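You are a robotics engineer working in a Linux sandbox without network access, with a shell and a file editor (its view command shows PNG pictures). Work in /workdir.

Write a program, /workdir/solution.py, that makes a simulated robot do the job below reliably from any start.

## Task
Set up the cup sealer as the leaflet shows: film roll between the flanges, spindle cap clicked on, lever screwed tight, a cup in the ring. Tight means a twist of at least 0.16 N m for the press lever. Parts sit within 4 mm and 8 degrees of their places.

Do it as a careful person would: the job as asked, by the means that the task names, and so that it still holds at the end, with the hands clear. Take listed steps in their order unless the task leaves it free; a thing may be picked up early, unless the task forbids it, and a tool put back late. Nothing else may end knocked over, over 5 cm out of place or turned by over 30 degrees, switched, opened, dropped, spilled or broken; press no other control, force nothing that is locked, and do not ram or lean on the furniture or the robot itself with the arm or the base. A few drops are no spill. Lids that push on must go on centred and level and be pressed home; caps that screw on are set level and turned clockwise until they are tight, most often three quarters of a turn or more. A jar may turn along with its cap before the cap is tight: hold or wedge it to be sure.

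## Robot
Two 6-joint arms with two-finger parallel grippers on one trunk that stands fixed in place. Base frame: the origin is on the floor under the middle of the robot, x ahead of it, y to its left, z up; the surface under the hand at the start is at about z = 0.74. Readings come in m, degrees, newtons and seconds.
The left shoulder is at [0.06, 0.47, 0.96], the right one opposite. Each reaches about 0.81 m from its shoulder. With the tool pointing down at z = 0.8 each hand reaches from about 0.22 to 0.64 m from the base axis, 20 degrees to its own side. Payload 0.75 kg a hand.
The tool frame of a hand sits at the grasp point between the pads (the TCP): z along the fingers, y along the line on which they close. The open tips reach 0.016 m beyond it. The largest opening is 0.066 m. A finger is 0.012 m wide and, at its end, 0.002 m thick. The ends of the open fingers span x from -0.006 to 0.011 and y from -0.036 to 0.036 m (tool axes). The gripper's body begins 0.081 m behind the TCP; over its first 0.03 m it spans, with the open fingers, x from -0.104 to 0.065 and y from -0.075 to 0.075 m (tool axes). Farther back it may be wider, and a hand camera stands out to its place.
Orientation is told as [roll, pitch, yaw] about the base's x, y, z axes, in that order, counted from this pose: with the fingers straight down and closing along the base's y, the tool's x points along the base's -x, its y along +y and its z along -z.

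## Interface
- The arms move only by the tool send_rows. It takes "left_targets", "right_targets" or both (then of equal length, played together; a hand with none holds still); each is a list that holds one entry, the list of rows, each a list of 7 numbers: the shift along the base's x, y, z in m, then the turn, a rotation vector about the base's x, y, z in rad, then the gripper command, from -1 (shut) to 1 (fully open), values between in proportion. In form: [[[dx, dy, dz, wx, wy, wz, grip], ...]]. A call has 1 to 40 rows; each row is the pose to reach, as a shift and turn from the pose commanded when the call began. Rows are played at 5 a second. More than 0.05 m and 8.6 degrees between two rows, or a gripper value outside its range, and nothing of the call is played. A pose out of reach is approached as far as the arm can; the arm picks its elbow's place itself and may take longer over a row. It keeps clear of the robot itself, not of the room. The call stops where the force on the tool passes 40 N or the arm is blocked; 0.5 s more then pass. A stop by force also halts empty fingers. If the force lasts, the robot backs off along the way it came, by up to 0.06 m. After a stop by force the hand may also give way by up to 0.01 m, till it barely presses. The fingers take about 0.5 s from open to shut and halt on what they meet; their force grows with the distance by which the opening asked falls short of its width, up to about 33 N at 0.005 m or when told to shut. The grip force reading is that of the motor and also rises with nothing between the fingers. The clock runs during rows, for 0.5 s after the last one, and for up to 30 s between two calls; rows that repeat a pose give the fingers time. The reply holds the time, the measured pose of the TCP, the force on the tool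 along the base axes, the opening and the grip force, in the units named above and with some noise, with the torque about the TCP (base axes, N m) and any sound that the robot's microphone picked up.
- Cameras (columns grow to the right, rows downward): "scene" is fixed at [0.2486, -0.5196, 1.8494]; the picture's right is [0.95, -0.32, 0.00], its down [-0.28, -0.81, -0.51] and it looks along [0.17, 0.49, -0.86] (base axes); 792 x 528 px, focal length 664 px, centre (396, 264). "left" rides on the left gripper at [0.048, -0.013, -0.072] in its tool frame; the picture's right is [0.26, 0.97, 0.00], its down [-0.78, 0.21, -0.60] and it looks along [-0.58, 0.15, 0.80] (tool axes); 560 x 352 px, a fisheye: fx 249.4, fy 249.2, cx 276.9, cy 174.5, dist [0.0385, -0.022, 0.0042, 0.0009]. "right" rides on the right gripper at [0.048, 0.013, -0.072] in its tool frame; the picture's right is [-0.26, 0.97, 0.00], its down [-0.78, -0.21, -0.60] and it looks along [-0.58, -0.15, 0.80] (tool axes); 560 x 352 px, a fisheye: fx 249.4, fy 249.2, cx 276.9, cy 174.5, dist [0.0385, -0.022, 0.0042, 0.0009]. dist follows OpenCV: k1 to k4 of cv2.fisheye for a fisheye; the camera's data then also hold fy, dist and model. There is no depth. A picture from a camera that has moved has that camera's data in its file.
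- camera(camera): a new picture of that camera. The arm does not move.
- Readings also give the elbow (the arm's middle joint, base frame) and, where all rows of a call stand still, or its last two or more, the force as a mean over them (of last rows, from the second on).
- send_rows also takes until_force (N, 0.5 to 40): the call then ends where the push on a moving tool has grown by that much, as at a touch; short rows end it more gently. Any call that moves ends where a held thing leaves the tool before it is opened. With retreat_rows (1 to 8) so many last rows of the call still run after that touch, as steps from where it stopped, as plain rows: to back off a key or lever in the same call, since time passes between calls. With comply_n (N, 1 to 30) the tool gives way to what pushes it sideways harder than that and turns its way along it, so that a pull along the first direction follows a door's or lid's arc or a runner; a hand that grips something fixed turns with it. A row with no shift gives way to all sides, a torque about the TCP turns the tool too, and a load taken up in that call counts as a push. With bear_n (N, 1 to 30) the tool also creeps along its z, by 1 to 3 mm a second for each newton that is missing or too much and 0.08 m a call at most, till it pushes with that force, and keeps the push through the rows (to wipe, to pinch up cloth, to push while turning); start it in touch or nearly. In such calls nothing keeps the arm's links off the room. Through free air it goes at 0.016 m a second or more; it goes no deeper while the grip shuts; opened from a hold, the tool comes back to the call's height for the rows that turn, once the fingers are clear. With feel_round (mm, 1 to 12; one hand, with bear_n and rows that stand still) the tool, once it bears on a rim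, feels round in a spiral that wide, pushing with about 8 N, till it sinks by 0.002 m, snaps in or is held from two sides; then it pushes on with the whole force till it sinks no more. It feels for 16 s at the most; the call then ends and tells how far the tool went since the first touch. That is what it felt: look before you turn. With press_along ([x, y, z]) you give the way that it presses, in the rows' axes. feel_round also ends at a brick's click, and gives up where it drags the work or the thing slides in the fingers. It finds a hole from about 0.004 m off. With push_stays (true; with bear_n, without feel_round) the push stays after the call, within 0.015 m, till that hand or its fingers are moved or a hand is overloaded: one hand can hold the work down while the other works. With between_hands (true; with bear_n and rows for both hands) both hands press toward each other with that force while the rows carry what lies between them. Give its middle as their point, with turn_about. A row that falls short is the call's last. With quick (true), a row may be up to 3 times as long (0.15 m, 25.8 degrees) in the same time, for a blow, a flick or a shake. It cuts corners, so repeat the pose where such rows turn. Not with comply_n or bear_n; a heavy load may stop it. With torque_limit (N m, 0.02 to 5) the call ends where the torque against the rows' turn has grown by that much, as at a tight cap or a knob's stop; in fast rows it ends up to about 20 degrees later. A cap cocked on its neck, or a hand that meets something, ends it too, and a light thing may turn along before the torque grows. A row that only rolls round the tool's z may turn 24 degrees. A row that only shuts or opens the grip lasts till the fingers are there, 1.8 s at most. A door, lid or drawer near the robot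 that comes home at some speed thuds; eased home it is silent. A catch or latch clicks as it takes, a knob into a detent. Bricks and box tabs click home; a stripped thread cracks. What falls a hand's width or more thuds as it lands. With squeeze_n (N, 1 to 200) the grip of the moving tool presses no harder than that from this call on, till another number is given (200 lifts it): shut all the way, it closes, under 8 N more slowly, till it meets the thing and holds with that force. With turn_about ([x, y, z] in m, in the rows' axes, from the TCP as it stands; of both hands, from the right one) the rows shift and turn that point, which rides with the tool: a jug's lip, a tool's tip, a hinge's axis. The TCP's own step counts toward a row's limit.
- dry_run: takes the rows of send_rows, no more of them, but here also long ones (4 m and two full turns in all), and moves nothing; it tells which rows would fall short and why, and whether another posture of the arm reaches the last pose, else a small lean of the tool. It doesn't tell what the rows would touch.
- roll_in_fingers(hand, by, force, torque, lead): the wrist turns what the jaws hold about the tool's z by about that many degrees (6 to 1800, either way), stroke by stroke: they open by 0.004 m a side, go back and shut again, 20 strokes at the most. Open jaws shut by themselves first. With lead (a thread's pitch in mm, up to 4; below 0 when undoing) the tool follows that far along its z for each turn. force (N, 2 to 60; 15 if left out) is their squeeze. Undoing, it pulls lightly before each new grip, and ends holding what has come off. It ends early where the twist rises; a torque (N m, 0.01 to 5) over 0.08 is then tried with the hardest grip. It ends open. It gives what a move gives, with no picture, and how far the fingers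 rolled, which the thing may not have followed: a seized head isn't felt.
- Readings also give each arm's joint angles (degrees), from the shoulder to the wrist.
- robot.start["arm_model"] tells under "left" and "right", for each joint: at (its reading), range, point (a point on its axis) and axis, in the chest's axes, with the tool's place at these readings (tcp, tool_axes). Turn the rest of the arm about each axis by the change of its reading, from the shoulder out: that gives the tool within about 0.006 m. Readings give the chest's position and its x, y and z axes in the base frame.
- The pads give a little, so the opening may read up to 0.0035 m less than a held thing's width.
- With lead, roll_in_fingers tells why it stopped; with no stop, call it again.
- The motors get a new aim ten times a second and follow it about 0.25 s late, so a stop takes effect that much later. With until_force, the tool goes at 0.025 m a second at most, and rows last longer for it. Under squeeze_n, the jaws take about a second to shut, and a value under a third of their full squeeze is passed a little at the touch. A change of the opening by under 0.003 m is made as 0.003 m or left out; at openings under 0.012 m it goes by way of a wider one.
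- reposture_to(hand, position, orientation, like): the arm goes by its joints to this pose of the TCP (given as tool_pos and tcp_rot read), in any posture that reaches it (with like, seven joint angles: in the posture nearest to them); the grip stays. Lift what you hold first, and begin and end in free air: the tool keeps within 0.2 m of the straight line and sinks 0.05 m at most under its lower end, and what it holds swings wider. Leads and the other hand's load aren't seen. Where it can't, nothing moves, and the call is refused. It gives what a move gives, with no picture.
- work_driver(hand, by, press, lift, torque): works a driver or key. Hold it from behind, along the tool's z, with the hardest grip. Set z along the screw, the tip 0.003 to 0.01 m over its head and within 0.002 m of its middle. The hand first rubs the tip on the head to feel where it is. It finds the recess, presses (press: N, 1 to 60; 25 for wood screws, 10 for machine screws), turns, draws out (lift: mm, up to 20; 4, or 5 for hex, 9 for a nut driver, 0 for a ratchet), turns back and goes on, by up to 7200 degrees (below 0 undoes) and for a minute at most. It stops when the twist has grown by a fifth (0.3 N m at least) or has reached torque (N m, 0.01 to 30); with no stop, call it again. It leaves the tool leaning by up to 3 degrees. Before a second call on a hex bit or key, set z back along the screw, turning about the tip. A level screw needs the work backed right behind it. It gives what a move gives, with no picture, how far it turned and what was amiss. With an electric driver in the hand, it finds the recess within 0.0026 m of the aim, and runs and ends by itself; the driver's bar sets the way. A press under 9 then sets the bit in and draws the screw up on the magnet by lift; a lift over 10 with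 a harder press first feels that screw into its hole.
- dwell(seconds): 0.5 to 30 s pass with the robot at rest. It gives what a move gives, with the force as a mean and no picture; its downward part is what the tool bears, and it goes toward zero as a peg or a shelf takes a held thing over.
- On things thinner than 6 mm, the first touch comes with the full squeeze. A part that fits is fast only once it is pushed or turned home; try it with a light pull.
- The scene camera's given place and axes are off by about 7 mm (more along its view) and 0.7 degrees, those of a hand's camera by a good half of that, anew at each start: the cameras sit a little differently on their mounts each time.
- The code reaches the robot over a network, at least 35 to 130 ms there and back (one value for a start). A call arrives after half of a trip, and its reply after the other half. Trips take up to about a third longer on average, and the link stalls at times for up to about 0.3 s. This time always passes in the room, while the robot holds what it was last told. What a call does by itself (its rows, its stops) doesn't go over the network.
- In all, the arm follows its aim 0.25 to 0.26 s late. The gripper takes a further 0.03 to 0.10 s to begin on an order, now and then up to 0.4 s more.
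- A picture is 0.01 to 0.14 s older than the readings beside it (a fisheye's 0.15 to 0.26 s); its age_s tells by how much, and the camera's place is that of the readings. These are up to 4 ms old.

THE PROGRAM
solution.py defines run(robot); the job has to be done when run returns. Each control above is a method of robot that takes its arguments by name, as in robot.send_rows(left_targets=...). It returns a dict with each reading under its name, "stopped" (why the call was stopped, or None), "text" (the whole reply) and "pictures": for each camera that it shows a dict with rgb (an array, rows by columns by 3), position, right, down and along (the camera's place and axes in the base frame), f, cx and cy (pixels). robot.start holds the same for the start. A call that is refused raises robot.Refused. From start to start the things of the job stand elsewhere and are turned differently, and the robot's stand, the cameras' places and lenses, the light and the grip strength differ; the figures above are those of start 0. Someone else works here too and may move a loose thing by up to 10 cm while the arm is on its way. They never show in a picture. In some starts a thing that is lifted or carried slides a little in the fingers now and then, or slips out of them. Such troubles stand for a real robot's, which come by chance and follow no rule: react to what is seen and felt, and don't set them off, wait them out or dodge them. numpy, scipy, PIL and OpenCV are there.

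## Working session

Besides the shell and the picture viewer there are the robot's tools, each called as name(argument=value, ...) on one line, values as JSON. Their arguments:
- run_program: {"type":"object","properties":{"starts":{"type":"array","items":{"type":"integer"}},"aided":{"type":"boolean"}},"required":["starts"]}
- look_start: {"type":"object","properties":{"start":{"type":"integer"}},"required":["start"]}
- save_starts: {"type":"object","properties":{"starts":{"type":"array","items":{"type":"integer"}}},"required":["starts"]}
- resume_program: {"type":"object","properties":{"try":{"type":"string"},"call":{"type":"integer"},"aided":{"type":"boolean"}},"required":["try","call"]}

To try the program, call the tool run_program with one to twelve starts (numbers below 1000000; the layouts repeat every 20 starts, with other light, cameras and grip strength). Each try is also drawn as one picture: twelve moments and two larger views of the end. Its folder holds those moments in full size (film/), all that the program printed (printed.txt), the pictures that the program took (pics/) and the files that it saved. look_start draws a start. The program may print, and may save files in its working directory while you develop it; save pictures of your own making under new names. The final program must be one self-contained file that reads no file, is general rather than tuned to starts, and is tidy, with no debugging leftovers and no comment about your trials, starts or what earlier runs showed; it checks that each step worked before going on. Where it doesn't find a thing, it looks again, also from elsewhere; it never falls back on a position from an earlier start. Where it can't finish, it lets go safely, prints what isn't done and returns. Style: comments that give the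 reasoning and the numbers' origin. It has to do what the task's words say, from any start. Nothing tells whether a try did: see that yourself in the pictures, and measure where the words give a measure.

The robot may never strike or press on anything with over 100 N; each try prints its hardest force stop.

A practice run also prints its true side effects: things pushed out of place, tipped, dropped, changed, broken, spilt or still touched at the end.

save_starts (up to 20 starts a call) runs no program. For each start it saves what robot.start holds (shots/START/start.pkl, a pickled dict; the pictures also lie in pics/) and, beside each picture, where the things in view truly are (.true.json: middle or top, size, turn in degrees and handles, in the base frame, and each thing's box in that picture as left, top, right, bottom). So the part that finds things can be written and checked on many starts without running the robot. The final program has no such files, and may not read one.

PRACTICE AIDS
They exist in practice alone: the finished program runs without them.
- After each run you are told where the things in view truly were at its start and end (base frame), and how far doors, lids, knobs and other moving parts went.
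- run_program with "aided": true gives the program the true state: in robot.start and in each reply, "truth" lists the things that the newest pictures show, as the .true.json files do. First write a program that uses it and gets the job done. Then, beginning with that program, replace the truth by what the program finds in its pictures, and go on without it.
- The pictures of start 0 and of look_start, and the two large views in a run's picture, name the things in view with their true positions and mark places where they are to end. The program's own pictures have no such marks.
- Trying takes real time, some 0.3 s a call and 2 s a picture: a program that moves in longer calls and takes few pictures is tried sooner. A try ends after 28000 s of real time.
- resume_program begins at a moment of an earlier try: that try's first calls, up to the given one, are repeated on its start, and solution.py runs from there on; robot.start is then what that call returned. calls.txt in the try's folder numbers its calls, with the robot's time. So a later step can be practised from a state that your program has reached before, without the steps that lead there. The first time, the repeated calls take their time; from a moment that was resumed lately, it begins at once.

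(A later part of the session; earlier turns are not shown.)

```bash
cd /workdir && cat src/k_kit.py && cat src/n_job.py
```

```text
# ---------------------------------------------------------------- how each part is held and where it belongs

STAND_OFF, LIFT, RUN_UP = 0.06, 0.06, 0.025  # back from a grip, up from the table, and before a seat's mouth


class Grips:
    """Tool poses in a part's frame that all meet the same width. Each option is (the point between the pads that
    lies `reach` short of the fingertips, the way the fingers point, the line on which they close, reach, cost)."""

    def __init__(self, width, opening, options, in_bore=False, squeeze=FULL_SQUEEZE):
        self.width, self.opening, self.in_bore, self.squeeze = width * MM, opening * MM, in_bore, squeeze
        middle = 3.5 * MM * in_bore  # a fingertip's middle is that far beside the TCP, which matters only where it's snug
        self.poses = np.array([frame(along, side * np.array(across, float), np.array(point) * MM) @ shift((-middle, 0, reach * MM - TIP))
                               for point, along, across, reach, _ in options for side in (-1, 1)])
        self.costs = np.repeat([option[-1] for option in options], 2)


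def leaning(way, toward, degrees):
    return math.cos(degrees * DEG) * np.array(way) + math.sin(degrees * DEG) * np.array(toward)


def across_axis(width, opening, heights, leans, reaches, squeeze=FULL_SQUEEZE):
    """Grips across a round part's axis. heights and reaches map to their costs; a lean is toward the part's z."""
    return Grips(width, opening, [((0, 0, z), leaning(-EX, EZ, lean), EY, reach, heights[z] + reaches[reach] + 0.001 * abs(lean))
                                  for z in heights for lean in leans for reach in reaches], squeeze=squeeze)


class Seat:
    """A part's place in the sealer's frame and the way it goes in. Distances count back from the place: at `mouth`
    the part meets what takes it, and from `safe` on it stays there when let go. `nose` is the point of the part
    that goes in first. The run-up is reached from `aside`. `others` are (place, worth) that will do as well.
    A screw is safe only after a clockwise `turn`. A `railed` place lies between two rails. On a long way the part
    has so much `play` to each side."""

    def __init__(self, place, way, mouth, safe=0.0, nose=(0, 0, 0), aside=(0, 0, 0), others=(), turn=0, railed=False, play=0):
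        self.place, self.way, self.mouth, self.safe, self.turn = place, np.array(way, float), mouth * MM, safe * MM, turn
        self.nose, self.aside, self.railed, self.play = np.array(nose) * MM, np.array(aside) * MM, railed, play * MM
        self.places, self.worths = zip((place, 2.0), *others)

    def short_by(self, distance, variant=0):
        return shift(-self.way * distance) @ self.places[variant]

    def approach(self, variant):
        """The places through which the part goes until it is safe."""
        run = [self.short_by(d, variant) for d in np.linspace(self.mouth + RUN_UP, self.safe, 4)]
        turns = [run[-1] @ pose(rot_z(-a * DEG)) for a in range(20, self.turn + 1, 20)]
        return np.array([shift(self.aside) @ run[0]] * bool(self.aside.any()) + run + turns)


def on_spindle(y, nose, outward=False, safe=None, slant=0):
    """A seat on the spindle for a part whose origin comes to y and whose leading face lies `nose` beyond that."""
    place = frame(-EY if outward else EY, EZ, np.array([SPINDLE_X, y, SPINDLE_Z]) * MM)
    mouth = y + nose - SPINDLE_TIP
    others = [(turned(place, EZ * slant * DEG, apply(place, EZ * nose * MM)), 0.8)] if slant else []
    return Seat(place, EY, mouth, 0 if safe is None else mouth - safe, (0, 0, nose), others=others, play=1.3)


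def in_forks(fork, height, either_way, aside):
    place = frame(EY, EZ, np.array([fork[0], 0, fork[1] + height]) * MM)
    return Seat(place, -EZ, 15, aside=aside, others=[(place @ pose(rot_y(math.pi)), 2.0)] * either_way)


def upright(x, z):
    return shift(np.array([x, 0, z]) * MM)


def make_parts():
    """The parts in the leaflet's order. Grips that cost 0.5 and more are those for a part that has fallen."""
    def flange(name, seat):
        part = Part(name, FLANGE, {"orange": np.r_[round_about(34, 2, 16), round_about(15, 13, 6)]},
                    [lying(47.7, -2)], [standing(), standing(20, True)], rest=(44, 120, 26))
        part.flat = 2 * MM
        by_rim = Grips(4, 26, [((r, 0, 2), leaning(-EX, EY, lean), EZ, 10, 0.015 * (r - 31))
                               for r in (31, 34, 37, 40) for lean in range(-75, 76, 15)])
        through_bore = Grips(33, 44, [((27.7, 0, 2), leaning(EZ, EY, lean), EX, 6, 0.5 + 0.006 * abs(lean)) for lean in range(-45, 46, 15)], True)
        return part.goes(seat, 0.4, by_rim, across_axis(37, 54, {14: 0}, range(-70, -19, 10), {5: 0.1, 8: 0}), through_bore)

    def rod(width):
        return across_axis(width, width + 14, {0: 0, -25: 0.1, 25: 0.1, -58: 0.35, 58: 0.35}, range(-45, 46, 15),
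                           {3: 0.4, 5: 0.2, 9: 0})

    roll = Part("film roll", ROLL, {"film": np.r_[on_axis(-58, 58) + (0, 16, 0), on_axis(-58, 58) - (0, 16, 0)],
                                    "teal": on_axis(-15, 25, 4)}, [lying(36)], [lying(28.5), standing(65)], rest=(100, 56, 12))
    cap = Part("cap", CAP, {"black": np.r_[round_about(10, 6, 6), round_about(10, 20, 6)]}, [lying(28)], [lying(18.5), standing()],
               rest=(40, 44, 12))
    roller = Part("roller", ROLLER, {"grey": on_axis(-85, 85, 16)}, [lying(26)], [lying(8)], rest=(90, 34, 20), glints=True)
    winder = Part("winder", WINDER, {"blue": np.r_[on_axis(-72, 72, 12), round_about(8, -100, 6)]}, [lying(26)], [lying(11, -2.3)],
                  rest=(90, 34, 20))
    pan = Part("pan", PAN, {"grey": np.r_[grid((-38, -13, 13, 38), (-42, -14, 14, 42), [5]), grid([-51], (-16, 0, 16), [31])]},
               [standing()], is_round=False)
    ring = Part("ring", RING, {"grey": round_about(50.5, 20, 24)}, [standing()], [standing(20, True)])
    cup = Part("cup", CUP, {"grey": np.r_[round_about(46, 104, 16), on_axis(5, 95, 5), round_about(25, 50, 8)]},
               [standing()], [lying(27.8, 10.9), standing(104.5, True)])
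    lever = Part("lever", LEVER, {"red": on_axis(135, 192, 6), "grey": on_axis(52, 120, 6)}, [lying(7, 3), standing(4)], glints=True)
    cap.buttons, cap.spread = np.zeros((1, 3)), 0.0
    pan.buttons, pan.spread = np.array([(-52.5, -19, 26), (-52.5, 0, 23.5), (-52.5, 19, 26)]) * MM, OPEN
    # The pan is set down between the rails as far in as the tray lets the hand go; at 160 mm it barely stands on the base.
    # It is kept just above the base, as it would tip over the base's edge if its tab were pressed down.
    pan.entry = Seat(upright(-130, 14), -EZ, 8, aside=(-20, 0, 12), railed=True,
                     others=[(upright(-140, 14), 1.5), (upright(-150, 14), 0.9), (upright(-159, 14), 0.5)])
    # The lever's stud of 15 mm drops 6 mm into the boss before its thread begins.
    lever.entry = Seat(upright(BOSS_X, BOSS_TOP - 7.5), -EZ, 6, turn=40)
    roll.ends_alike = cap.ends_alike = cap.hollow = True
    cap.fastening, lever.fastening, ring.flat = "click", "thread", 10 * MM
    return [
        flange("inner flange", on_spindle(SPINDLE_ROOT - 20, 20, safe=23, slant=6)),
        roll.goes(on_spindle(SPINDLE_ROOT - 85, 65, safe=90), 1.5,
                  across_axis(57.5, 66, {0: 0, -15: 0.1, 15: 0.1, -30: 0.25, 30: 0.25}, range(-50, 51, 10), {14: 0})),
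        flange("outer flange", on_spindle(SPINDLE_ROOT - 150, 0, True, safe=24)),
        cap.goes(on_spindle(SPINDLE_ROOT - 196.4, 26.4), 0.2, across_axis(37, 56, {12: 0}, range(10, 71, 10), {7: 0.1, 11: 0}),
                 across_axis(37, 56, {15: 0.5}, range(-75, 1, 15), {7: 0.1, 11: 0})),
        roller.goes(in_forks(LOW_FORK, 5.7, True, (-30, 0, 10)), 1.0, rod(15)),
        winder.goes(in_forks(TOP_FORK, 4.6, False, (0, 0, 0)), 0.5, rod(16)),
        pan.goes(Seat(upright(RAIL_BACK - 48.5, 13.3), EX, 95, 55), 0.7,
                 Grips(49, 66, [((-51, 0, 26), leaning(-EZ, EX, lean), EY, 6, 0) for lean in range(-40, 61, 5)]),
                 Grips(2.6, 22, [(point, leaning(-EZ, np.cross(EZ, across), lean), across, 6, 0.25) for lean in range(-45, 46, 15)
                                 for point, across in (((-51, 0, 26), EX), ((45, 0, 12), EX), ((0, -48, 12), EY), ((0, 48, 12), EY))])),
        ring.goes(Seat(upright(HOLE_X, TRAY_TOP - 6.3), -EZ, 8), 0.6,
                  Grips(11, 30, [((50.5, 0, 17), leaning(-EZ, EY, lean), EX, 5, 0.003 * abs(lean)) for lean in range(-45, 46, 15)]),
                  Grips(4.5, 24, [((47.3, 0, 2), leaning(EZ, EY, lean), EX, 4, 0.5) for lean in range(-30, 31, 15)])),
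        cup.goes(Seat(upright(HOLE_X, TRAY_TOP + 14.2 - 102), -EZ, 102, 12), 0.1,
                 Grips(4, 24, [((46, 0, 102), leaning(-EZ, EY, lean), EX, 7, 0.003 * abs(lean)) for lean in range(-45, 46, 15)]),
                 across_axis(58, 66, {5: 0.5}, range(30, 91, 15), {5: 0}, squeeze=2)),  # across, its thin wall cracks
        lever.goes(Seat(upright(BOSS_X, BOSS_TOP - 16.5), -EZ, 15, 9), 1.2,
                   across_axis(29.4, 50, {142: 0, 158: 0.1, 174: 0.2}, range(-60, 1, 10), {7: 0.15, 11: 0}),
                   across_axis(15.5, 31, {85: 0, 108: 0}, range(-60, 1, 10), {5: 0.2, 8: 0.05}))]


def make_block():
    return Part("block", BLOCK, {"brown": grid((-27, -9, 9, 27), (-27, -9, 9, 27), [48])}, [standing()], is_round=False)



# ---------------------------------------------------------------- picking, placing and fastening

NEAR_ENOUGH = 2.5 * MM  # of the 4 mm that the task allows; the pictures measure to about 1.5 mm
TIGHT = 0.16  # N m
ATTEMPTS = 8  # for each part


class Job(Bench):
    """The steps that bring a part from the table into its seat."""

    # -- picking

    def take(self, hand, part, grips, in_part, views):
        """Grip a part that has just been seen in these views."""
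        back = shift((0, 0, -STAND_OFF))
        hand.grip = grips.opening
        hand.missed.append(part.pose @ in_part)  # until it has worked
        self.use(hand).travel(hand.posture(part.pose @ in_part @ back))
        views = views + [hand.look()]
        tool = self.close_fit(hand, part, views) @ in_part
        hand.line(tool @ shift((0, 0, -0.025)))
        hand.settle(tool @ shift((0, 0, -0.025)), along=tool[:3, 2], tolerance=1.5 * MM, tries=2)
        tool = self.close_fit(hand, part, views + [hand.look()]) @ in_part  # it may have been moved meanwhile
        hand.line(tool, 0.03)
        hand.settle(tool, tolerance=1.5 * MM, tries=2)
        hand.shut(grips)
        if not hand.at_width():
            raise Trouble("the fingers closed to %.0f mm on the %s" % (hand.opening / MM, part.name))
        hand.missed.pop()
        hand.held, hand.other.held, part.in_hand = part, None, inv(in_part)
        part.in_hand[[0, 2], 3] += apply(inv(hand.tool), tool[:3, 3])[[0, 2]]

    def let_go(self, hand):
        """Open the fingers if they are shut on something, and draw them back."""
        if hand.grip == 0 and hand.opening > 0.7 * MM:
            hand.set_grip(0.0)  # what is still pressed would spring away
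            hand.set_grip(min(hand.opening + 0.013, OPEN), 4)
        hand.held = None
        hand.line(hand.tool @ shift((0, 0, -STAND_OFF)), 0.05)

    def check_hold(self, hand, views):
        """Find how the held part sits in the fingers. The pictures are true to the sealer, so what the hand's own
        readings err by is taken up here too."""
        part, tool, carried = hand.held, hand.tool, []
        if not hand.holds():
            raise Trouble("the %s has slipped out of the fingers" % part.name)
        for view in views:
            # The hand may have moved since a picture was taken; the picture moves with it.
            move = tool @ inv(self.calibration.tool(hand.side, view.read[hand.side]))
            carried.append(copy.copy(view))
            carried[-1].pose = move @ view.pose
            carried[-1].blockers = {name: (shape, move @ T) for name, (shape, T) in view.blockers.items()}
        # Flat pads leave it free to slide along them and to turn about the line on which they close.
        fits = [track(carried, part.shape, tool, np.diag([1.5 * DEG, 3 * DEG * slip, 1.5 * DEG, 2.5 * MM * slip, 1.2 * MM, 2.5 * MM * slip]),
                      part.in_hand, (part.name,)) for slip in (1, 2, 4)]
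        fit = fits[np.argmax([fit.agreement - doubt for fit, doubt in zip(fits, (0, 0.04, 0.07))])]
        if fit.agreement < 0.45 or fit.support < 15:
            return False
        part.in_hand = inv(tool) @ fit.pose
        hand.announce()
        return True

    def watch(self, hand, target):
        """Have the idle hand look at the held part from two sides, and then make way."""
        views = [hand.look()]
        for _ in range(2):
            views += self.side_view(hand.other, hand.held, [unit(target - v.pose[:3, 3]) for v in views[1:]], target)
        self.use(hand)
        if not self.check_hold(hand, views):
            raise Trouble("the %s is not in the fingers as it was" % hand.held.name)

    def pick(self, part, seat):
        rating, hand, grips, in_part = choose_grip(self.hands, part, seat)
        if rating > HOPELESS:
            views = self.side_view(self.use(hand), part, [(part.pose @ in_part @ hand.mount)[:3, 2]]) or [hand.look()]
            self.close_fit(hand, part, views)
            rating, hand, grips, in_part = choose_grip([hand], part, seat)
        if rating < HOPELESS:
            raise Trouble("neither hand can get hold of the %s" % part.name)
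        self.take(hand, part, grips, in_part, views)
        part.origin, part.fastened, hand.clicked, hand.other.clicked = part.pose, False, False, False
        hand.friction.doubt(0.2 * DEG)
        hand.line(shift(EZ * LIFT) @ hand.tool, 0.04)
        self.check_hold(hand, [hand.look()])
        return hand

    def hand_over(self, giver, seat):
        part, taker = giver.held, giver.other
        rating, tool, grips, in_part = choose_handover(giver, seat)
        if rating < HOPELESS:
            raise Trouble("held like this, the %s can't be handed over" % part.name)
        self.use(giver).travel(giver.posture(tool))
        views = self.side_view(taker, part, [(part.pose @ in_part @ taker.mount)[:3, 2]])
        self.check_hold(giver, [giver.look()] + views)
        self.take(taker, part, grips, in_part, views)
        self.let_go(giver)
        self.check_hold(taker, [taker.look()])
        return taker

    # -- placing

    def put(self, hand, seat):
        """Put the held part in the mouth of a seat; gives the guide along which it goes on."""
        part = hand.held
        for passes in range(4):
            ratings = rate_placing(hand, part, seat, spun(part, inv(part.in_hand)[None]), hand.grips)[..., 0]
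            variant, k = best_index(ratings)
            if ratings[variant, k] > TIGHTEST:
                break
            if passes == 3:
                raise Trouble("held like this, the %s can't be put in" % part.name)
            hand = self.hand_over(hand, seat)
< truncated lines 246-350 >
...      hand.line(tool, 0.03)
            hand.settle(tool, tolerance=1.5 * MM, tries=2)
        hand.trace([before @ path[0]] + [between(a, b, share) for a, b in zip([before @ path[0]] + path, path) for share in (0.5, 1)], poke.way)
        if poke.end == 0:
            press_home(hand, part, path[-1], poke.way, (14, 18, 22, 26, 30))  # for more the waist motor is too weak
        self.record(part, shift((short - poke.end) * poke.way) @ part.pose)
        hand.set_grip(part.spread)
        beyond, aside = overshoot(hand, path[-1], poke.way)
        if beyond > 0.005 and norm(aside) > 0.012:  # the fingertip has slipped past the part, and would drag it back
            hand.line(shift(0.008 * unit(aside)) @ hand.tool, 0.02)
            hand.line(before @ shift(-beyond * poke.way) @ hand.tool, 0.02)
        hand.trace([before @ T for T in path[::-1]])
        hand.line(before @ path[0] @ back, 0.04)
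        return hand

    def slide_on(self, part, short, views):
        """Take a part further by a new grip."""
        rating, end, hand, grips, in_part = choose_slide(self.hands, part, short)
        if rating < -1:
            raise Trouble("neither hand can take the %s further" % part.name)
        self.take(hand, part, grips, in_part, views)
        guide = Guide(hand, part.seat, spin_of(part, inv(self.calibration.sealer() @ part.seat.place) @ part.pose))
        (guide.tuck(guide.short) if part.entry.railed else guide).slide(end)
        self.let_go(hand)
        return hand

    def screw(self, part, short, views):
        """Turn the lever in by strokes from the side, as no hand reaches it from above.

        Once it is home the pads slip on its handle at 0.2 to 0.4 N m, which is tight and strips nothing. The twist is what
        the motors give at the end of a stroke beyond what they give for the same stroke with open fingers."""
        angle, hand, in_part = choose_stroke(self.hands, part)
        grips = part.grips[0]
        self.take(hand, part, grips, in_part, views)
        start, centre = hand.tool, part.middle
        hand.held = None  # the boss bears it

        def stroke(opening, end):
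            hand.set_grip(opening)
            if opening == 0 and abs(hand.opening - grips.width) > 0.004:
                raise Trouble("the fingers have missed the %s" % part.name)
            hand.swing(start, centre, (0, end), np.zeros(3), ease=False)
            torque = hand.torque(centre)
            hand.set_grip(grips.width + 0.013, 2)
            hand.swing(start, centre, (end, 0))
            return torque

        try:
            idle, twists, end = np.mean([stroke(grips.width + 0.013, angle) for _ in range(4)]), [], angle
            turns = short / (1.5 * MM)  # that is its pitch; three more turns allow for slip and for the doubt in `short`
            while turns > -3 and not part.fastened:
                twists.append(stroke(0.0, end) - idle)
                turns -= end / (2 * math.pi)
                tight = [twist > TIGHT + 0.05 for twist in twists[-8:]]  # a reading scatters by 0.03 N m
                part.fastened = sum(tight) >= 3
                # Slipping pads catch on the handle's ribs only every 20 degrees or so, so the last strokes
                # end at different places until one of these is hit.
                if not tight[-1] and (turns < 0 or max(twists[-3:]) > 0.6 * TIGHT):
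                    end = angle - min(4 * DEG, 0.1 * angle) * (len(twists) % 6)
        finally:
            self.let_go(hand)
        self.record(part, self.calibration.sealer() @ part.seat.short_by(0))
        return hand

    def finish(self, part):
        """Bring home a part that is on its way, until the pictures show it there."""
        hand = next((hand for hand in self.hands if not hand.parked()), self.nearest(part))
        for _ in range(6):
            views = self.measure(hand, part)
            short, aside, tilt = self.miss(part)
            part.fastened |= part.fastening == "click" and any(one.clicked for one in self.hands)
            if not self.on_its_way(part):
                raise Trouble("the %s has not stayed in its place" % part.name)
            # With one side on a rail, the pan is 4 mm up and tilted by 5 degrees; a push would take it over the stop.
            askew = aside > 3.3 * MM and tilt > 3 * DEG or short < -3.5 * MM
            crooked = askew if part.entry.railed else tilt > 8 * DEG  # once in, the round parts have no room to stray aside
            if short < NEAR_ENOUGH and not crooked and (part.fastened or not part.fastening):
                return
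            step = self.screw if part.fastening == "thread" else self.poke if len(part.buttons) and not crooked else self.slide_on
            part.fastened &= part.fastening != "thread"
            hand = step(part, max(short, MM), views)
        raise Trouble("the %s doesn't come home" % part.name)

    # -- after a trouble

    def free_hands(self, put_back):
        """Let go of what is lost or safe. A part that is still carried is drawn clear and, if so told, put back."""
        for hand in self.hands:
            part = hand.held
            if not hand.holds():
                hand.held = None
                if self.room.gaps(hand.side, hand.q, hand.balls())[0] < 0.015:
                    self.let_go(hand)
            elif self.on_its_way(part) or part.origin is None or apart(part.origin, part.pose)[0] < 0.01:
                self.let_go(hand)
            else:
                short, aside, _ = self.miss(part)
                if aside < 0.015 and short < part.seat.mouth + RUN_UP:
                    way = self.calibration.sealer()[:3, :3] @ part.seat.way
                    hand.line(shift(way * (short - part.seat.mouth - RUN_UP)) @ hand.tool, 0.03)
                if put_back:
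                    others = [(T, 0.3) for poses in self.free_places(part, part.origin) for T in poses]
                    self.set_down(hand, self.table_seat([(part.origin, 2.0)] + others))

    def locate(self, part):
        """Find a part again that no hand holds, beginning where it was last."""
        ways = [self.find_anywhere, self.find_in_seat, self.find_on_sealer]
        if part.pose is not None:
            short, aside, _ = self.miss(part)
            in_seat = aside < 0.035 and short < part.seat.mouth + RUN_UP + 0.01
            over_sealer = (np.abs(apply(inv(self.calibration.sealer()), part.middle)[:2]) < (0.18, 0.1)).all()
            over_sealer &= part.troubles % 2  # every other time the table comes first, lest a false find hold up the search
            first = [self.find_in_seat] * bool(in_seat) + [self.find_on_sealer] * bool(over_sealer) + [self.find_near]
            ways = first + [way for way in ways if way not in first]
            if not in_seat:
                self.room.things.pop(part.name, None)
        if not any(way(part) for way in ways):
            raise Trouble("the %s can't be found" % part.name)
        if part.flat and part.origin is not None and abs(part.pose[2, 2]) > 0.7:
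            self.tell_way_up(part)

    def review(self):
        """After a fall or a knock, see whether the parts that lie loose in their seats are still there."""
        if not any(hand.jarred for hand in self.hands):
            return
        cap = next(part for part in self.parts if part.fastening == "click")
        for part in self.parts[self.parts.index(cap) * cap.done:]:  # the cap keeps all that is behind it
            if part.done and not part.fastened:
                try:
                    self.measure(self.use(self.nearest(part)), part)
                    part.done = self.on_its_way(part) and self.miss(part)[0] < 2 * NEAR_ENOUGH
                except Trouble:
                    part.done = False
        for hand in self.hands:
            hand.jarred = False

    def left(self):
        return [part for part in self.parts if not part.done]

    def install(self, part):
        """Work on a part until it is done, or until it turns out that one before it has to be put right first."""
        troubled = False
        while part.troubles < ATTEMPTS:
            self.whim = min(0.3 * part.troubles, 0.6)
            try:
                if troubled:
                    self.free_hands(put_back=part.troubles % 3 == 0)
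                if (troubled or part.pose is None) and not self.holder(part):
                    self.locate(part)
                    self.review()
                if part is self.left()[0]:
                    if not self.on_its_way(part):
                        self.bring(part)
                    self.finish(part)
                    self.review()
                    part.done = True
                    print("done: %s" % part.name)
                return
            except Trouble as trouble:
                print("%s: %s" % (part.name, trouble))
                troubled, part.troubles = True, part.troubles + 1
        raise Trouble("giving up on the %s" % part.name)

    def clear_away(self):
        """Leave nothing in the fingers and both hands well clear."""
        for _ in range(3):
            try:
                self.free_hands(put_back=True)
                for hand in self.hands:
                    self.use(hand)
                return
            except Trouble as trouble:
                print("clearing away: %s" % trouble)


def overshoot(hand, tool, way):
    """How far the hand is beyond a tool pose along a way, and its offset across that way."""
    off = hand.tool[:3, 3] - tool[:3, 3]
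    return off @ way, off - way * (off @ way)


def press_home(hand, part, tool, way, forces):
    """Press a part that has arrived lightly or, if it clicks, with one force after the other until that is heard."""
    if part.fastening != "click":
        return hand.trace([shift(2 * MM * way) @ tool] * 4, 2.5 * way)
    for force in forces:
        beyond, aside = overshoot(hand, tool, way)
        if hand.clicked or beyond > 0.005 or norm(aside) > 0.007:  # so far off, the fingers are slipping
            break
        hand.press(tool, way, force)


class Guide:
    """The line along which a held part goes into its seat, as tool poses."""

    def __init__(self, hand, seat, spin, variant=0):
        self.hand, self.part, self.seat, self.spin, self.variant = hand, hand.held, seat, spin, variant

    def tool(self, short):
        return self.hand.calibration.sealer() @ self.seat.short_by(short, self.variant) @ self.spin @ inv(self.part.in_hand)

    @property
    def way(self):
        return self.hand.calibration.sealer()[:3, :3] @ self.seat.way

    @property
    def nose(self):
        return apply(self.part.in_hand, self.seat.nose)

    @property
    def short(self):
        return (apply(self.tool(0), self.nose) - apply(self.hand.tool, self.nose)) @ self.way

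    def enter(self):
        """Go into the mouth. The arm is soft, so a miss only presses lightly; then the part is wiggled in."""
        hand, mouth = self.hand, self.seat.mouth
        depth = min(mouth, 0.01)
        hand.line(self.tool(mouth - depth), 0.015, push=np.zeros(3))
        for radius in (2 * MM, 4 * MM, 6 * MM, None):
            if mouth == 0 or self.short < mouth - 0.55 * depth:
                return True
            if radius:
                hand.wiggle(self.tool(mouth - 0.6 * depth), self.nose, self.way, radius, 2.0)
        return False

    def tuck(self, short):
        """Lower a part between rails that leave it only 1.5 mm a side: one side goes down well inside its rail and is
        pushed against it, and then the other side follows."""
        hand, level = self.hand, self.tool(short)
        origin, across = (level @ self.part.in_hand)[:3, 3], (level @ self.part.in_hand)[:3, 1]
        across = across * (-1 if self.part.pose[2, 1] > 0 else 1)  # toward the side that is lower already

        def at(aside, roll):
            return shift(aside * across + 0.05 * math.sin(roll) * EZ) @ turned(level, roll * np.cross(EZ, across), origin)

        hand.line(at(-4 * MM, 7 * DEG), 0.02)
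        hand.settle(at(-4 * MM, 7 * DEG), apply(inv(level), origin), tries=2)
        hand.line(at(3.5 * MM, 7 * DEG), 0.01, at(-4 * MM, 7 * DEG), across)
        hand.line(at(3.5 * MM, 0), 0.015, at(3.5 * MM, 7 * DEG), across)
        return self

    def furthest(self):
        """How near to its seat the hand can bring the part in comfort."""
        safe = min(self.seat.safe, self.short)
        for end in np.arange(0, safe, 0.006):
            places = np.array([self.tool(d) for d in np.linspace(safe, end, 4)]) @ self.part.in_hand
            if rate_moving(self.hand, self.part, places, inv(self.part.in_hand)[None], self.hand.grips.width)[0] > 0.5:
                return end
        return max(safe, 0.0)

    def unwedged(self, short):
        """The tool pose, shifted within the seat's play. The arm is some 25 times as stiff along its reach as across it,
        so a part that sticks is pressed to one side ever harder and wedges. On the other side, sticking frees it."""
        T = self.tool(short)
        J = jacobian(self.hand.side, self.hand.posture(T), apply(T, self.nose))[3:]
        force = np.linalg.solve(J / STIFFNESS @ J.T, self.way)
        aside = force / (force @ self.way) - self.way
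        return shift(-self.seat.play * aside / max(1.0, norm(aside))) @ T

    def slide(self, end, force=3.0):
        """Go on to `end` short of the seat; right into the seat it is pressed with some force."""
        hand, clicks = self.hand, self.seat is self.part.seat and self.part.fastening == "click"
        for attempt in range(3):
            try:
                if attempt:
                    hand.wiggle(self.unwedged(max(end, self.short - 0.005)), self.nose, self.way, 2 * MM, attempt * force)
                hand.line(self.unwedged(end), 0.03 / (1 + attempt), self.unwedged(self.short), self.way * (force if end == 0 else 0.5))
            except Stopped:
                if attempt or not hand.holds():
                    raise
            if self.short < end + (6 if clicks else 3) * MM:
                break
        if clicks and self.short < 6 * MM:
            press_home(hand, self.part, self.tool(0), self.way, (9, 13, 17))  # the pads slip at about 20 N

    def catch_thread(self):
        """Give a screw its first turn, and try with a light pull whether its thread has caught."""
        hand, start, centre, angle = self.hand, self.tool(self.short), self.part.middle, self.seat.turn * DEG
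        hand.swing(start, centre, (0, angle), 2.0 * self.way)
        pressed = hand.tool
        hand.line(shift(-0.006 * self.way) @ pressed, 0.015, pressed, -0.5 * self.way)
        return (pressed[:3, 3] - hand.tool[:3, 3]) @ self.way < 0.003


def run(robot):
    job = Job(robot)
    try:
        job.survey()
        while job.left():
            job.install(job.left()[0])
    except Trouble as trouble:
        print("%s; not done: %s" % (trouble, ", ".join(part.name for part in job.left())))
    job.clear_away()
```

```bash
cd /workdir && cat src/f_room.py src/m_bench.py
```

```text
# ---------------------------------------------------------------- keeping clear

class Trouble(Exception):
    """A step that went wrong; the message says how."""


class NoPath(Trouble):
    """A posture that can't be reached without touching something."""


class Room:
    """What is known to stand where, and paths that keep clear of it."""

    def __init__(self):
        self.things = {"furniture": (FURNITURE, np.eye(4))}
        self.floor = TABLE  # nothing may go below this height
        self.own = {side: () for side in SENSE}  # the names of each arm's own links and load
        self.lots = np.random.default_rng(1)

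    def gaps(self, side, Q, balls, ignore=()):
        return self.all_gaps(side, Q, balls, ignore).min(1)

    def all_gaps(self, side, Q, balls, ignore=()):
        """For each posture, how far the things are from each ball that rides on the tool and from five along the forearm."""
        T, elbows = forward_many(side, np.atleast_2d(Q))
        wrists = T[:, :3, 3] - HAND * T[:, :3, 2]
        forearm = elbows[:, None] + (wrists - elbows)[:, None] * np.linspace(0.25, 0.85, 5)[:, None]
        centres = np.concatenate([balls[:, :3] @ T[:, :3, :3].transpose(0, 2, 1) + T[:, None, :3, 3], forearm], axis=1)
        radii = np.r_[balls[:, 3], [0.04] * 5]
        return self.distance(centres.reshape(-1, 3), (*ignore, *self.own[side])).reshape(len(T), -1) - radii

    def distance(self, points, ignore=(), floor=None):
        """The distance of points from the things and the floor, as far as it is under 0.08 m."""
        nearest = np.minimum(points[:, 2] - (self.floor if floor is None else floor), 0.08)
        for name, (shape, T) in self.things.items():
            if name not in ignore:
                local = apply(inv(T), points)
                k = np.flatnonzero(np.maximum(shape.bounds[0] - local, local - shape.bounds[1]).max(1) < nearest.clip(0))
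                if len(k):
                    nearest[k] = np.minimum(nearest[k], shape.distance(local[k]))
        return nearest

    def hidden(self, eye, points, ignore=()):
        hidden = np.zeros(len(points), bool)
        for name, (shape, T) in self.things.items():
            if name not in ignore:
                hidden |= shape.hides(apply(inv(T), eye), apply(inv(T), points))
        return hidden

    def route(self, side, start, goal, balls, margin):
        """Postures from start to goal, joined by straight lines in joint space that keep the margin, or None.

        What is closer to something at an end only has to draw away from it. Trees of free
        lines grow from both ends toward postures drawn by lot until they meet; corners are cut afterwards."""
        ends = np.array([start, goal])
        end_gaps, end_tools = self.all_gaps(side, ends, balls), forward_many(side, ends)[0]
        end_gaps = np.minimum(end_gaps - 0.002, 0.6 * end_gaps)

        def reach(a, b):
            """The last free posture on the line from a to b."""
            Q = np.linspace(a, b, int(effort(a - b) / (0.4 * margin + 0.005)) + 3)
            for first in range(0, len(Q), 12):
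                part = Q[first:first + 12]
                away = np.linalg.norm(forward_many(side, part)[0][:, None, :3, 3] - end_tools[:, :3, 3], axis=2)
                free = (self.all_gaps(side, part, balls) > np.minimum(margin, (end_gaps + 4 * margin * away[..., None]).min(1))).all(1)
                if not free.all():
                    return Q[max(first + free.argmin() - 1, 0)]
            return b

        def grow(tree, target):
            branch = tree[effort(np.array([branch[-1] for branch in tree]) - target).argmin()]
            tree.append(branch + [reach(branch[-1], target)])
            return tree[-1]

        if reach(start, goal) is goal:
            return [start, goal]
        # The gaps run along the table's edge and upward, so the trees begin with straight runs in these ways.
        trees, paths = ([[start]], [[goal]]), []
        for tree, tool in zip(trees, end_tools):
            for way in (EY, -EY, EZ, -tool[:3, 2]):
                branch = tree[0]
                for q in inverse(side, shifts(np.outer((0.05, 0.1, 0.17, 0.25), way)) @ tool):
                    if slack(q) < -3 * DEG or effort(q - branch[-1]) > 0.25 or reach(branch[-1], q) is not q:
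                        break
                    branch = branch + [q]
                    tree.append(branch)
        # The lots lie about the straight way but higher, or a step from a branch. The elbow stays well bent.
        vias = (start + (goal - start) * self.lots.uniform(-0.2, 1.2, (160, 1)).clip(0, 1)
                + self.lots.normal((0, -0.7, 0, 0, 0, 0), 1, (160, 6)) * self.lots.uniform(0.05, 0.5, (160, 1)))
        tips = forward_many(side, self.lots.choice([branch[-1] for tree in trees for branch in tree], 160))[0]
        vias = self.lots.permutation(np.r_[vias, inverse(side, shifts(self.lots.normal((0, 0, 0.06), 0.06, (160, 3))) @ tips)])
        vias = vias[(slack(vias) > -3 * DEG) & (vias[:, 2] > min(WELL_BENT, start[2], goal[2]))]
        for k, via in enumerate(vias[self.gaps(side, vias, balls) > margin] if len(vias) else []):
            one = grow(trees[k % 2], via)
            two = grow(trees[1 - k % 2], one[-1])
            if two[-1] is one[-1]:
                path, corners = (one + two[-2::-1])[::-1 if k % 2 else 1], [0]
                while corners[-1] < len(path) - 1:
                    i = corners[-1]
                    corners.append(next(j for j in range(len(path) - 1, i, -1) if j == i + 1 or reach(path[i], path[j]) is path[j]))
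                paths.append([path[i] for i in corners])
                if len(paths) == 4:
                    break
        return min(paths, key=lambda path: (effort(np.diff(path, axis=0)) + 0.06).sum(), default=None)


def effort(change):
    """Roughly how far, in m, the hand travels for a change of posture."""
    return np.linalg.norm(change * (0.6, 0.6, 0.45, 0.2, 0.25, 0.15), axis=-1)


# ---------------------------------------------------------------- looking

class Bench:
    """The two hands and what they know of the table."""

    def __init__(self, robot):
        self.robot, self.room, self.calibration = robot, Room(), Calibration()
        self.hands = [Hand(robot, side, self.room, self.calibration) for side in ("right", "left")]
        self.hands[0].other, self.hands[1].other = self.hands[::-1]
        self.parts, self.block = make_parts(), make_block()
        self.whim = 0.0  # how much chance has a say in the choice of views, so that a second try differs from the first

    def use(self, hand):
        """One arm works at a time; the other waits."""
        if hand.other.held is None:
            hand.other.park()
        return hand

    def peek(self, hand, postures):
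        """A picture from the first of these postures that can be reached, as a list of one view or none."""
        hand.grip = OPEN
        for narrow in (False, True):
            for q in postures[:1] if narrow else postures[:40:8]:
                try:
                    hand.travel(q, narrow=narrow)
                except NoPath:
                    continue
                return [hand.look()]
        return []

    def tour(self, hand):
        """Pictures of the sealer in unlike postures, for the calibration."""
        side, views, used = -SENSE[self.use(hand).side], [], [hand.q]
        for target, way in (((-0.03, 0, 0.18), (0.5, -0.6 * side, -0.6)), ((0.03, 0.06 * side, 0.2), (0.1, -0.7 * side, -0.7)),
                            ((-0.08, 0, 0.15), (0.4, -0.8 * side, -0.5))):
            Q = viewpoints(hand, apply(self.calibration.sealer(), target), [way], (0.3, 0.36))
            views += self.peek(hand, sorted(Q, key=lambda q: -min(norm(q - u) for u in used)) if views else Q)
            used.append(hand.q)
        return views

    def sweep(self, hand, scatter=0.0):
        """Pictures of the hand's side of the table."""
        places = np.array([(0.34, 0.2), (0.52, 0.22), (0.68, 0.22), (0.66, 0.42), (0.5, 0.42), (0.34, 0.4)])
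        places = places * (1, -SENSE[self.use(hand).side]) + (0, self.calibration.sealer()[1, 3])
        return sum((self.overlook(hand, place) for place in self.room.lots.normal(places, scatter)), [])

    def overlook(self, hand, place):
        target, ways = np.array([*place, TABLE + 0.01]), np.array([(0, 0, -1), (0.25, 0, -1), (0.5, 0, -1)])
        hidden = [self.room.hidden(target - 0.34 * way, target[None], self.room.own[hand.side])[0] for way in ways]
        return self.peek(hand, viewpoints(hand, target, ways, (0.34, 0.38), 0.1 * np.arange(3) + hidden))

    def look_round(self):
        """Each hand's pictures of the sealer and of its side of the table, planned from a picture of the scene."""
        for _ in range(3):
            scene = View(self.robot.camera(camera="scene")["pictures"]["scene"])
            place, share = find_sealer(scene)
            self.calibration.begin(place)
            self.room.things.update(sealer=(SEALER, self.calibration.sealer()), leaflet=(LEAFLET, find_leaflet(scene)))
            self.room.floor = TABLE + 0.21  # until the parts are known, the hands stay above the tallest of them
            try:
                for step in (Hand.look, Hand.park):
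                    for hand in self.hands:
                        step(hand)
                if share > 0.35:
                    seen = {hand: self.tour(hand) + self.sweep(hand) for hand in self.hands}
                    if all(any(view.fit for view in views) for views in seen.values()):
                        return seen
            except Trouble as trouble:
                print("looking round: %s" % trouble)
        raise Trouble("the sealer can't be found")

    def survey(self):
        """Find every part."""
        seen = self.look_round()
        for hand, views in seen.items():
            for view in views:
                view.pose = self.calibration.tool(hand.side, view.read[hand.side]) @ hand.mount
                view.doubt = np.diag(Calibration.LEFT_OVER)
        self.room.things["leaflet"] = (LEAFLET, refit_leaflet(seen[self.hands[0]], self.room.things["leaflet"][1]))
        for hand, views in seen.items():
            for view in views:
                view.blockers.update({name: self.room.things[name] for name in ("sealer", "leaflet")})
            hand.wood = wood_tone(views)
            for view in views:
                view.wood = hand.wood
        (inner, _, outer, *_, lever), views = self.parts, sum(seen.values(), [])
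        missing = self.parts[:-1] + [self.block, lever]  # the lever may stand in the block, which then hides its stud
        for attempt in range(3):
            if missing:
                views += sum((self.sweep(hand, 0.03) for hand in self.hands if attempt), [])
                finder = Finder(views)
                missing = [part for part in missing if not self.find(finder, part, attempt == 2)]
        self.room.floor = TABLE
        # The flanges come lying the way they go on, hubs apart.
        if inner.pose is not None and outer.pose is not None and inner.pose[1, 2] < outer.pose[1, 2]:
            first = inner.pose
            self.record(inner, outer.pose, True)
            self.record(outer, first, True)

    def find(self, finder, part, fallen=True):
        fit = finder.find(part, [p for p in self.parts + [self.block] if p is not part and p.name in self.room.things], fallen)
        if fit is None:
            return False
        # From afar, the two ends of the roll and of the cap look alike. They come with the roll's mark and the cap's
        # closed end to the right, and a part that has been shifted is taken to point much as it did.
        before = EY if part.pose is None else part.pose[:3, 2]
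        self.record(part, part.reversed(fit.pose) if part.ends_alike and fit.pose[:3, 2] @ before < 0 else fit.pose, True)
        for view in finder.views:
            view.blockers[part.name] = (part.shape, part.pose)
        return True

    def search(self, finder, part):
        """Find a part that has fallen or been moved, and anew any other on the table that it may have upset."""
        for other in self.parts[self.parts.index(part) + 1:]:
            if other.pose is not None:
                fit = other.fit(finder.best_views(other, other.pose), other.pose, 3 * MM, 3 * DEG)
                if sum(fit.sizes) > 100 and not fit.believable:
                    self.find(finder, other)
        return self.find(finder, part)

    def find_near(self, part):
        middle, hand = part.middle[:2], self.use(self.nearest(part))
        places = middle + grid((-0.07, 0.07), (-0.07, 0.07))[[0, 1, 3, 2]] + self.room.lots.normal(0, 0.05 * self.whim, (4, 2))
        views = sum((self.overlook(hand, place) for place in places), [])
        return bool(views) and self.search(Finder(views, middle - 0.25, middle + 0.25), part)

    def find_anywhere(self, part):
        return self.search(Finder(self.sweep(self.hands[0], 0.03) + self.sweep(self.hands[1], 0.03)), part)

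    def find_in_seat(self, part):
        """Look all along the part's way into its seat."""
        trial, views = copy.copy(part), []
        places = [self.calibration.sealer() @ part.seat.short_by(d) for d in np.arange(0, part.seat.mouth, 0.008)]
        trial.pose = min(places, key=lambda T: 0 if part.pose is None else apart(T, part.pose)[0])
        for _ in range(2):
            views += self.side_view(self.use(self.nearest(trial)), trial, [unit(trial.middle - view.pose[:3, 3]) for view in views])
        return self.adopt(part, views, places)

    def find_on_sealer(self, part):
        """Look on the tray and on the top. Both are as grey as some parts, so here the edges alone propose places."""
        sealer, places, views = self.calibration.sealer(), [], []
        for hand in self.hands:
            for target, way in (((-0.09, 0, 0.14), (0.5, 0.4, -0.8)), ((0.04, 0, 0.24), (0.4, 0.5, -0.8))):
                way = np.array(way) * (1, SENSE[hand.side], 1)
                views += self.peek(self.use(hand), viewpoints(hand, apply(sealer, target), [way], (0.3, 0.36)))
        moves = shifts(grid(*[np.arange(-0.08, 0.081, 0.004)] * 2, [0]))
        for x, z in ((-100, TRAY_TOP), (50, BODY_TOP)):
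            for lie in part.falls + part.lies[:part.rest is None]:
                found = []
                for spin in part.spins(lie, 6):
                    T = sealer @ upright(x, z) @ pose(rot_z(spin)) @ shift(-apply(lie, part.centre) * (1, 1, 0)) @ lie
                    scores = sum(Outline(view, part.shape, T, (part.name,)).scores(moves, 2, 60) for view in views)
                    found.append((scores.max(), moves[scores.argmax()] @ T))
                places += [T for _, T in sorted(found, key=lambda item: -item[0])[:3]]

        def lies_there(fit):
            gaps = self.room.distance(apply(fit.pose, part.shape.balls[:, :3]), (part.name,)) - part.shape.balls[:, 3]
            return fit.colour > 0.5 and gaps.min() > -4 * MM

        return self.adopt(part, views, places, lies_there)

    def adopt(self, part, views, places, possible=lambda fit: True):
        """Record the best fit near any of these places on the sealer. The sealer's own edges bear out a fair share
        of any shape, so a fit has to be the better the farther it strays and the less of it shows."""
        fits = [(part.fit(views, T, *np.array([4 * MM, 3 * DEG, 3 * MM, 4 * DEG]) * doubt), T)
                for T in places if views for doubt in (1, 2.5)]
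        fits = [(fit.agreement - 6 * apart(fit.pose, T)[0], fit.pose) for fit, T in fits
                if fit.believable and fit.agreement > 0.5 + 5 / fit.support and possible(fit)]
        if fits:
            self.record(part, max(fits, key=lambda item: item[0])[1])
        return bool(fits)

    def tell_way_up(self, part):
        """From above a flat part looks much the same upside down; a picture from the side tells."""
        views = self.side_view(self.use(self.nearest(part)), part, [EZ])
        if views:
            overturned = turned(part.pose, math.pi * part.pose[:3, 0], apply(part.pose, part.flat * EZ))
            same, other = (part.fit(views, T, 3 * MM, 2.5 * DEG) for T in (part.pose, overturned))
            if other.believable and other.share > same.share + 0.02:
                self.record(part, other.pose)

    def nearest(self, part):
        return self.hands[int(part.middle[1] > self.calibration.sealer()[1, 3])]

    def holder(self, part):
        return next((hand for hand in self.hands if hand.held is part), None)

    def record(self, part, T, on_table=False):
        part.pose = T
        self.room.things[part.name] = (part.shape, T)
        if self.holder(part):
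            part.in_hand = inv(self.holder(part).tool) @ T
        if on_table and part.on_rest(T):
            self.room.things[part.name + " rest"] = part.its_rest()

    def side_view(self, hand, part, unlike=(), target=None):
        """A close picture that shows much of a part, along a way well apart from the given ones."""
        target = part.middle if target is None else target
        ways = np.array([(math.cos(a) * math.cos(b), math.sin(a) * math.cos(b), -math.sin(b))
                         for b, count in ((88 * DEG, 1), (62 * DEG, 8), (40 * DEG, 14), (20 * DEG, 18))
                         for a in np.arange(count) * 2 * math.pi / count])
        own = [name for name in self.room.things if name.startswith(hand.side)]
        costs, shown = self.room.lots.uniform(0, self.whim, len(ways)), np.zeros(len(ways))
        for k, way in enumerate(ways):
            eye = target - 0.25 * way
            local = apply(inv(part.pose), eye)
            points, tangents, lengths, _ = (column[::3] for column in part.shape.edges(local))
            lengths = lengths * np.linalg.norm(np.cross(tangents, unit(local - part.centre)), axis=1)
            shown[k] = lengths[part.shape.clear | ~part.shape.hides(local, points)].sum()
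            hidden = self.room.hidden(eye, apply(part.pose, points), (*own, part.name)).mean()
            alike = max([0] + [1 - math.sqrt(max(0, 1 - (way @ other) ** 2)) / 0.75 for other in unlike])
            costs[k] += 1.5 * hidden + 1.2 * alike
        costs += 3 * np.maximum(0.5 - shown / shown.max(), 0)  # end-on, a rod shows next to nothing
        return self.peek(hand, viewpoints(hand, target, ways, (0.18, 0.23, 0.29, 0.36), costs))

    def close_fit(self, hand, part, views):
        """Fit a resting part in views of which the last is the hand's present one. Also gives the pose for that hand's use."""
        fit = part.fit(views, part.pose, 3 * MM, 2.5 * DEG, 2 * MM, 2 * DEG)
        if not fit.believable or fit.supports[-1] < 0.25 * fit.sizes[-1] - 5:
            raise Trouble("the %s is not where it was" % part.name)
        if part.hollow and part.mouth_evidence(views, fit.pose) < -0.25:
            self.record(part, part.reversed(fit.pose))
            raise Trouble("the %s lies the other way round" % part.name)
        self.record(part, fit.pose)
        return hand.tool @ hand.mount @ inv(views[-1].pose) @ fit.seen[-1]
```

```bash
cd /workdir && sed -n 95,215p src/n_job.py
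```

```text
        self.check_hold(giver, [giver.look()] + views)
        self.take(taker, part, grips, in_part, views)
        self.let_go(giver)
        self.check_hold(taker, [taker.look()])
        return taker

    # -- placing

    def put(self, hand, seat):
        """Put the held part in the mouth of a seat; gives the guide along which it goes on."""
        part = hand.held
        for passes in range(4):
            ratings = rate_placing(hand, part, seat, spun(part, inv(part.in_hand)[None]), hand.grips)[..., 0]
            variant, k = best_index(ratings)
            if ratings[variant, k] > TIGHTEST:
                break
            if passes == 3:
                raise Trouble("held like this, the %s can't be put in" % part.name)
            hand = self.hand_over(hand, seat)
        guide = Guide(hand, seat, spun(part, np.eye(4)[None])[k, 0], variant)
        self.use(hand).travel(hand.posture(shift(self.calibration.sealer()[:3, :3] @ seat.aside) @ guide.tool(seat.mouth + RUN_UP)))
        for attempt in range(3):
            self.watch(hand, apply(part.pose, seat.nose))
            if seat.aside.any():
                hand.line(guide.tool(seat.mouth + RUN_UP), 0.04)
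            hand.line(guide.tool(seat.mouth + 0.006), 0.03)
            hand.settle(guide.tool(seat.mouth + 0.006), guide.nose, along=guide.way, tries=4)
            if seat.railed:
                return guide.tuck(0.0)
            if guide.enter() and (not seat.turn or guide.catch_thread()):
                return guide
            hand.line(guide.tool(seat.mouth + RUN_UP), 0.03)
        raise Trouble("the %s doesn't go in" % part.name)

    def set_down(self, hand, seat):
        guide = self.put(hand, seat)
        guide.slide(0.0, 1.0)
        self.let_go(guide.hand)
        self.record(guide.part, guide.part.pose, True)

    def free_places(self, part, near):
        """For each way in which a part can lie on the bare table, the poses near a given one at which it has room."""
        for lie in part.falls + part.lies * (part.rest is None):
            poses = [on_table(*(apply(near, part.centre)[:2] + (x, y)), yaw) @ lie
                     for x, y, yaw in grid((-0.04, 0, 0.04, 0.08), (-0.04, 0, 0.04), part.spins(lie, 30))]
            points = part.shape.balls[:, :3]
            yield [T for T in poses if min(self.room.distance(apply(T, points) + rise * EZ, (part.name, "furniture"), -1).min()
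                                           for rise in (0.008, 0.02)) > 0.015]

    def table_seat(self, places):
        """A seat made of (pose on the table, worth)."""
        places = [(inv(self.calibration.sealer()) @ T, worth) for T, worth in places]
        return Seat(places[0][0], -EZ, 0, others=places[1:])

    def turn_round(self, part):
        """Set a part down again, turned so that a grip serves for putting it in, if one grip can bring that about."""
        trial, places = copy.copy(part), []
        for poses in self.free_places(part, part.pose):
            found = []
            for trial.pose in poses:
                rating = min(1.0, choose_grip(self.hands, trial, part.entry)[0])
                found.append((trial.pose, rating - 2 * norm((trial.middle - part.middle)[:2])))
            places += sorted((place for place in found if place[1] > 0), key=lambda place: -place[1])[:12]
        seat = self.table_seat(places) if places else None
        if seat and choose_grip(self.hands, part, seat)[0] > ASTRAY:
            self.set_down(self.pick(part, seat), seat)

    def bring(self, part):
        """Take a part from the table and leave it in its seat, or safely on the way into it."""
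        hand = self.holder(part)
        if hand is None:
            if choose_grip(self.hands, part, part.entry)[0] < (ASTRAY if part.is_round else 0.3):
                self.turn_round(part)
            hand = self.pick(part, part.entry)
        guide = self.put(hand, part.entry)
        if part.fastening != "thread":
            if part.entry is not part.seat:
                guide = Guide(guide.hand, part.seat, np.eye(4))
            guide.slide(guide.furthest())
        if not self.on_its_way(part):
            raise Trouble("the %s sticks before it is safe to let go" % part.name)
        self.let_go(guide.hand)

    # -- bringing it home

    def miss(self, part):
        """How far a part is short of its seat, how far aside of the way into it, and by what angle it is tilted."""
        sealer = self.calibration.sealer()
        place, way = sealer @ part.seat.place, sealer[:3, :3] @ part.seat.way
        miss = apply(place, part.centre) - part.middle
        tilt = math.acos(min(1.0, abs(place[:3, 2] @ part.pose[:3, 2]))) if part.is_round else apart(place, part.pose)[1]
        return miss @ way, norm(miss - way * (miss @ way)), tilt

    def on_its_way(self, part):
        """Whether a part is so far into its seat that it stays there when let go."""
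        short, aside, tilt = self.miss(part)
        limit = max(part.seat.safe + 0.006, 0 if self.holder(part) else part.seat.mouth - 0.006)
        return -0.012 < short < limit and aside < 0.012 and tilt < 15 * DEG

    def measure(self, hand, part, doubt=1.0):
        """Fit a part that is on its way in the hand's present picture and one from aside; gives these views."""
        views = [hand.look()]
        for _ in range(3):
            views += self.side_view(hand, part, [unit(part.middle - view.pose[:3, 3]) for view in views])
            fit = part.fit(views, part.pose, *np.array([3 * MM, 3 * DEG, 3 * MM, 3 * DEG]) * doubt)
            if fit.believable:
                self.record(part, fit.pose)
                return views
            doubt = 2.5
        raise Trouble("the %s isn't seen where it was put" % part.name)

    def poke(self, part, short, views):
        """Push a part on with a fingertip."""
        poke = max((Poke(hand, part, short) for hand in self.hands), key=lambda poke: poke.merit)
        if poke.merit < -1:
            raise Trouble("neither hand can push the %s further" % part.name)
        hand, planned = self.use(poke.hand), part.pose
        hand.set_grip(part.spread)
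        before, back = shift(-Poke.GAP * poke.way), shift((0, 0, -STAND_OFF))
        hand.travel(hand.posture(before @ poke.path[0] @ back))
        change = shift(apply(self.close_fit(hand, part, views + [hand.look()]), part.centre) - apply(planned, part.centre))
```

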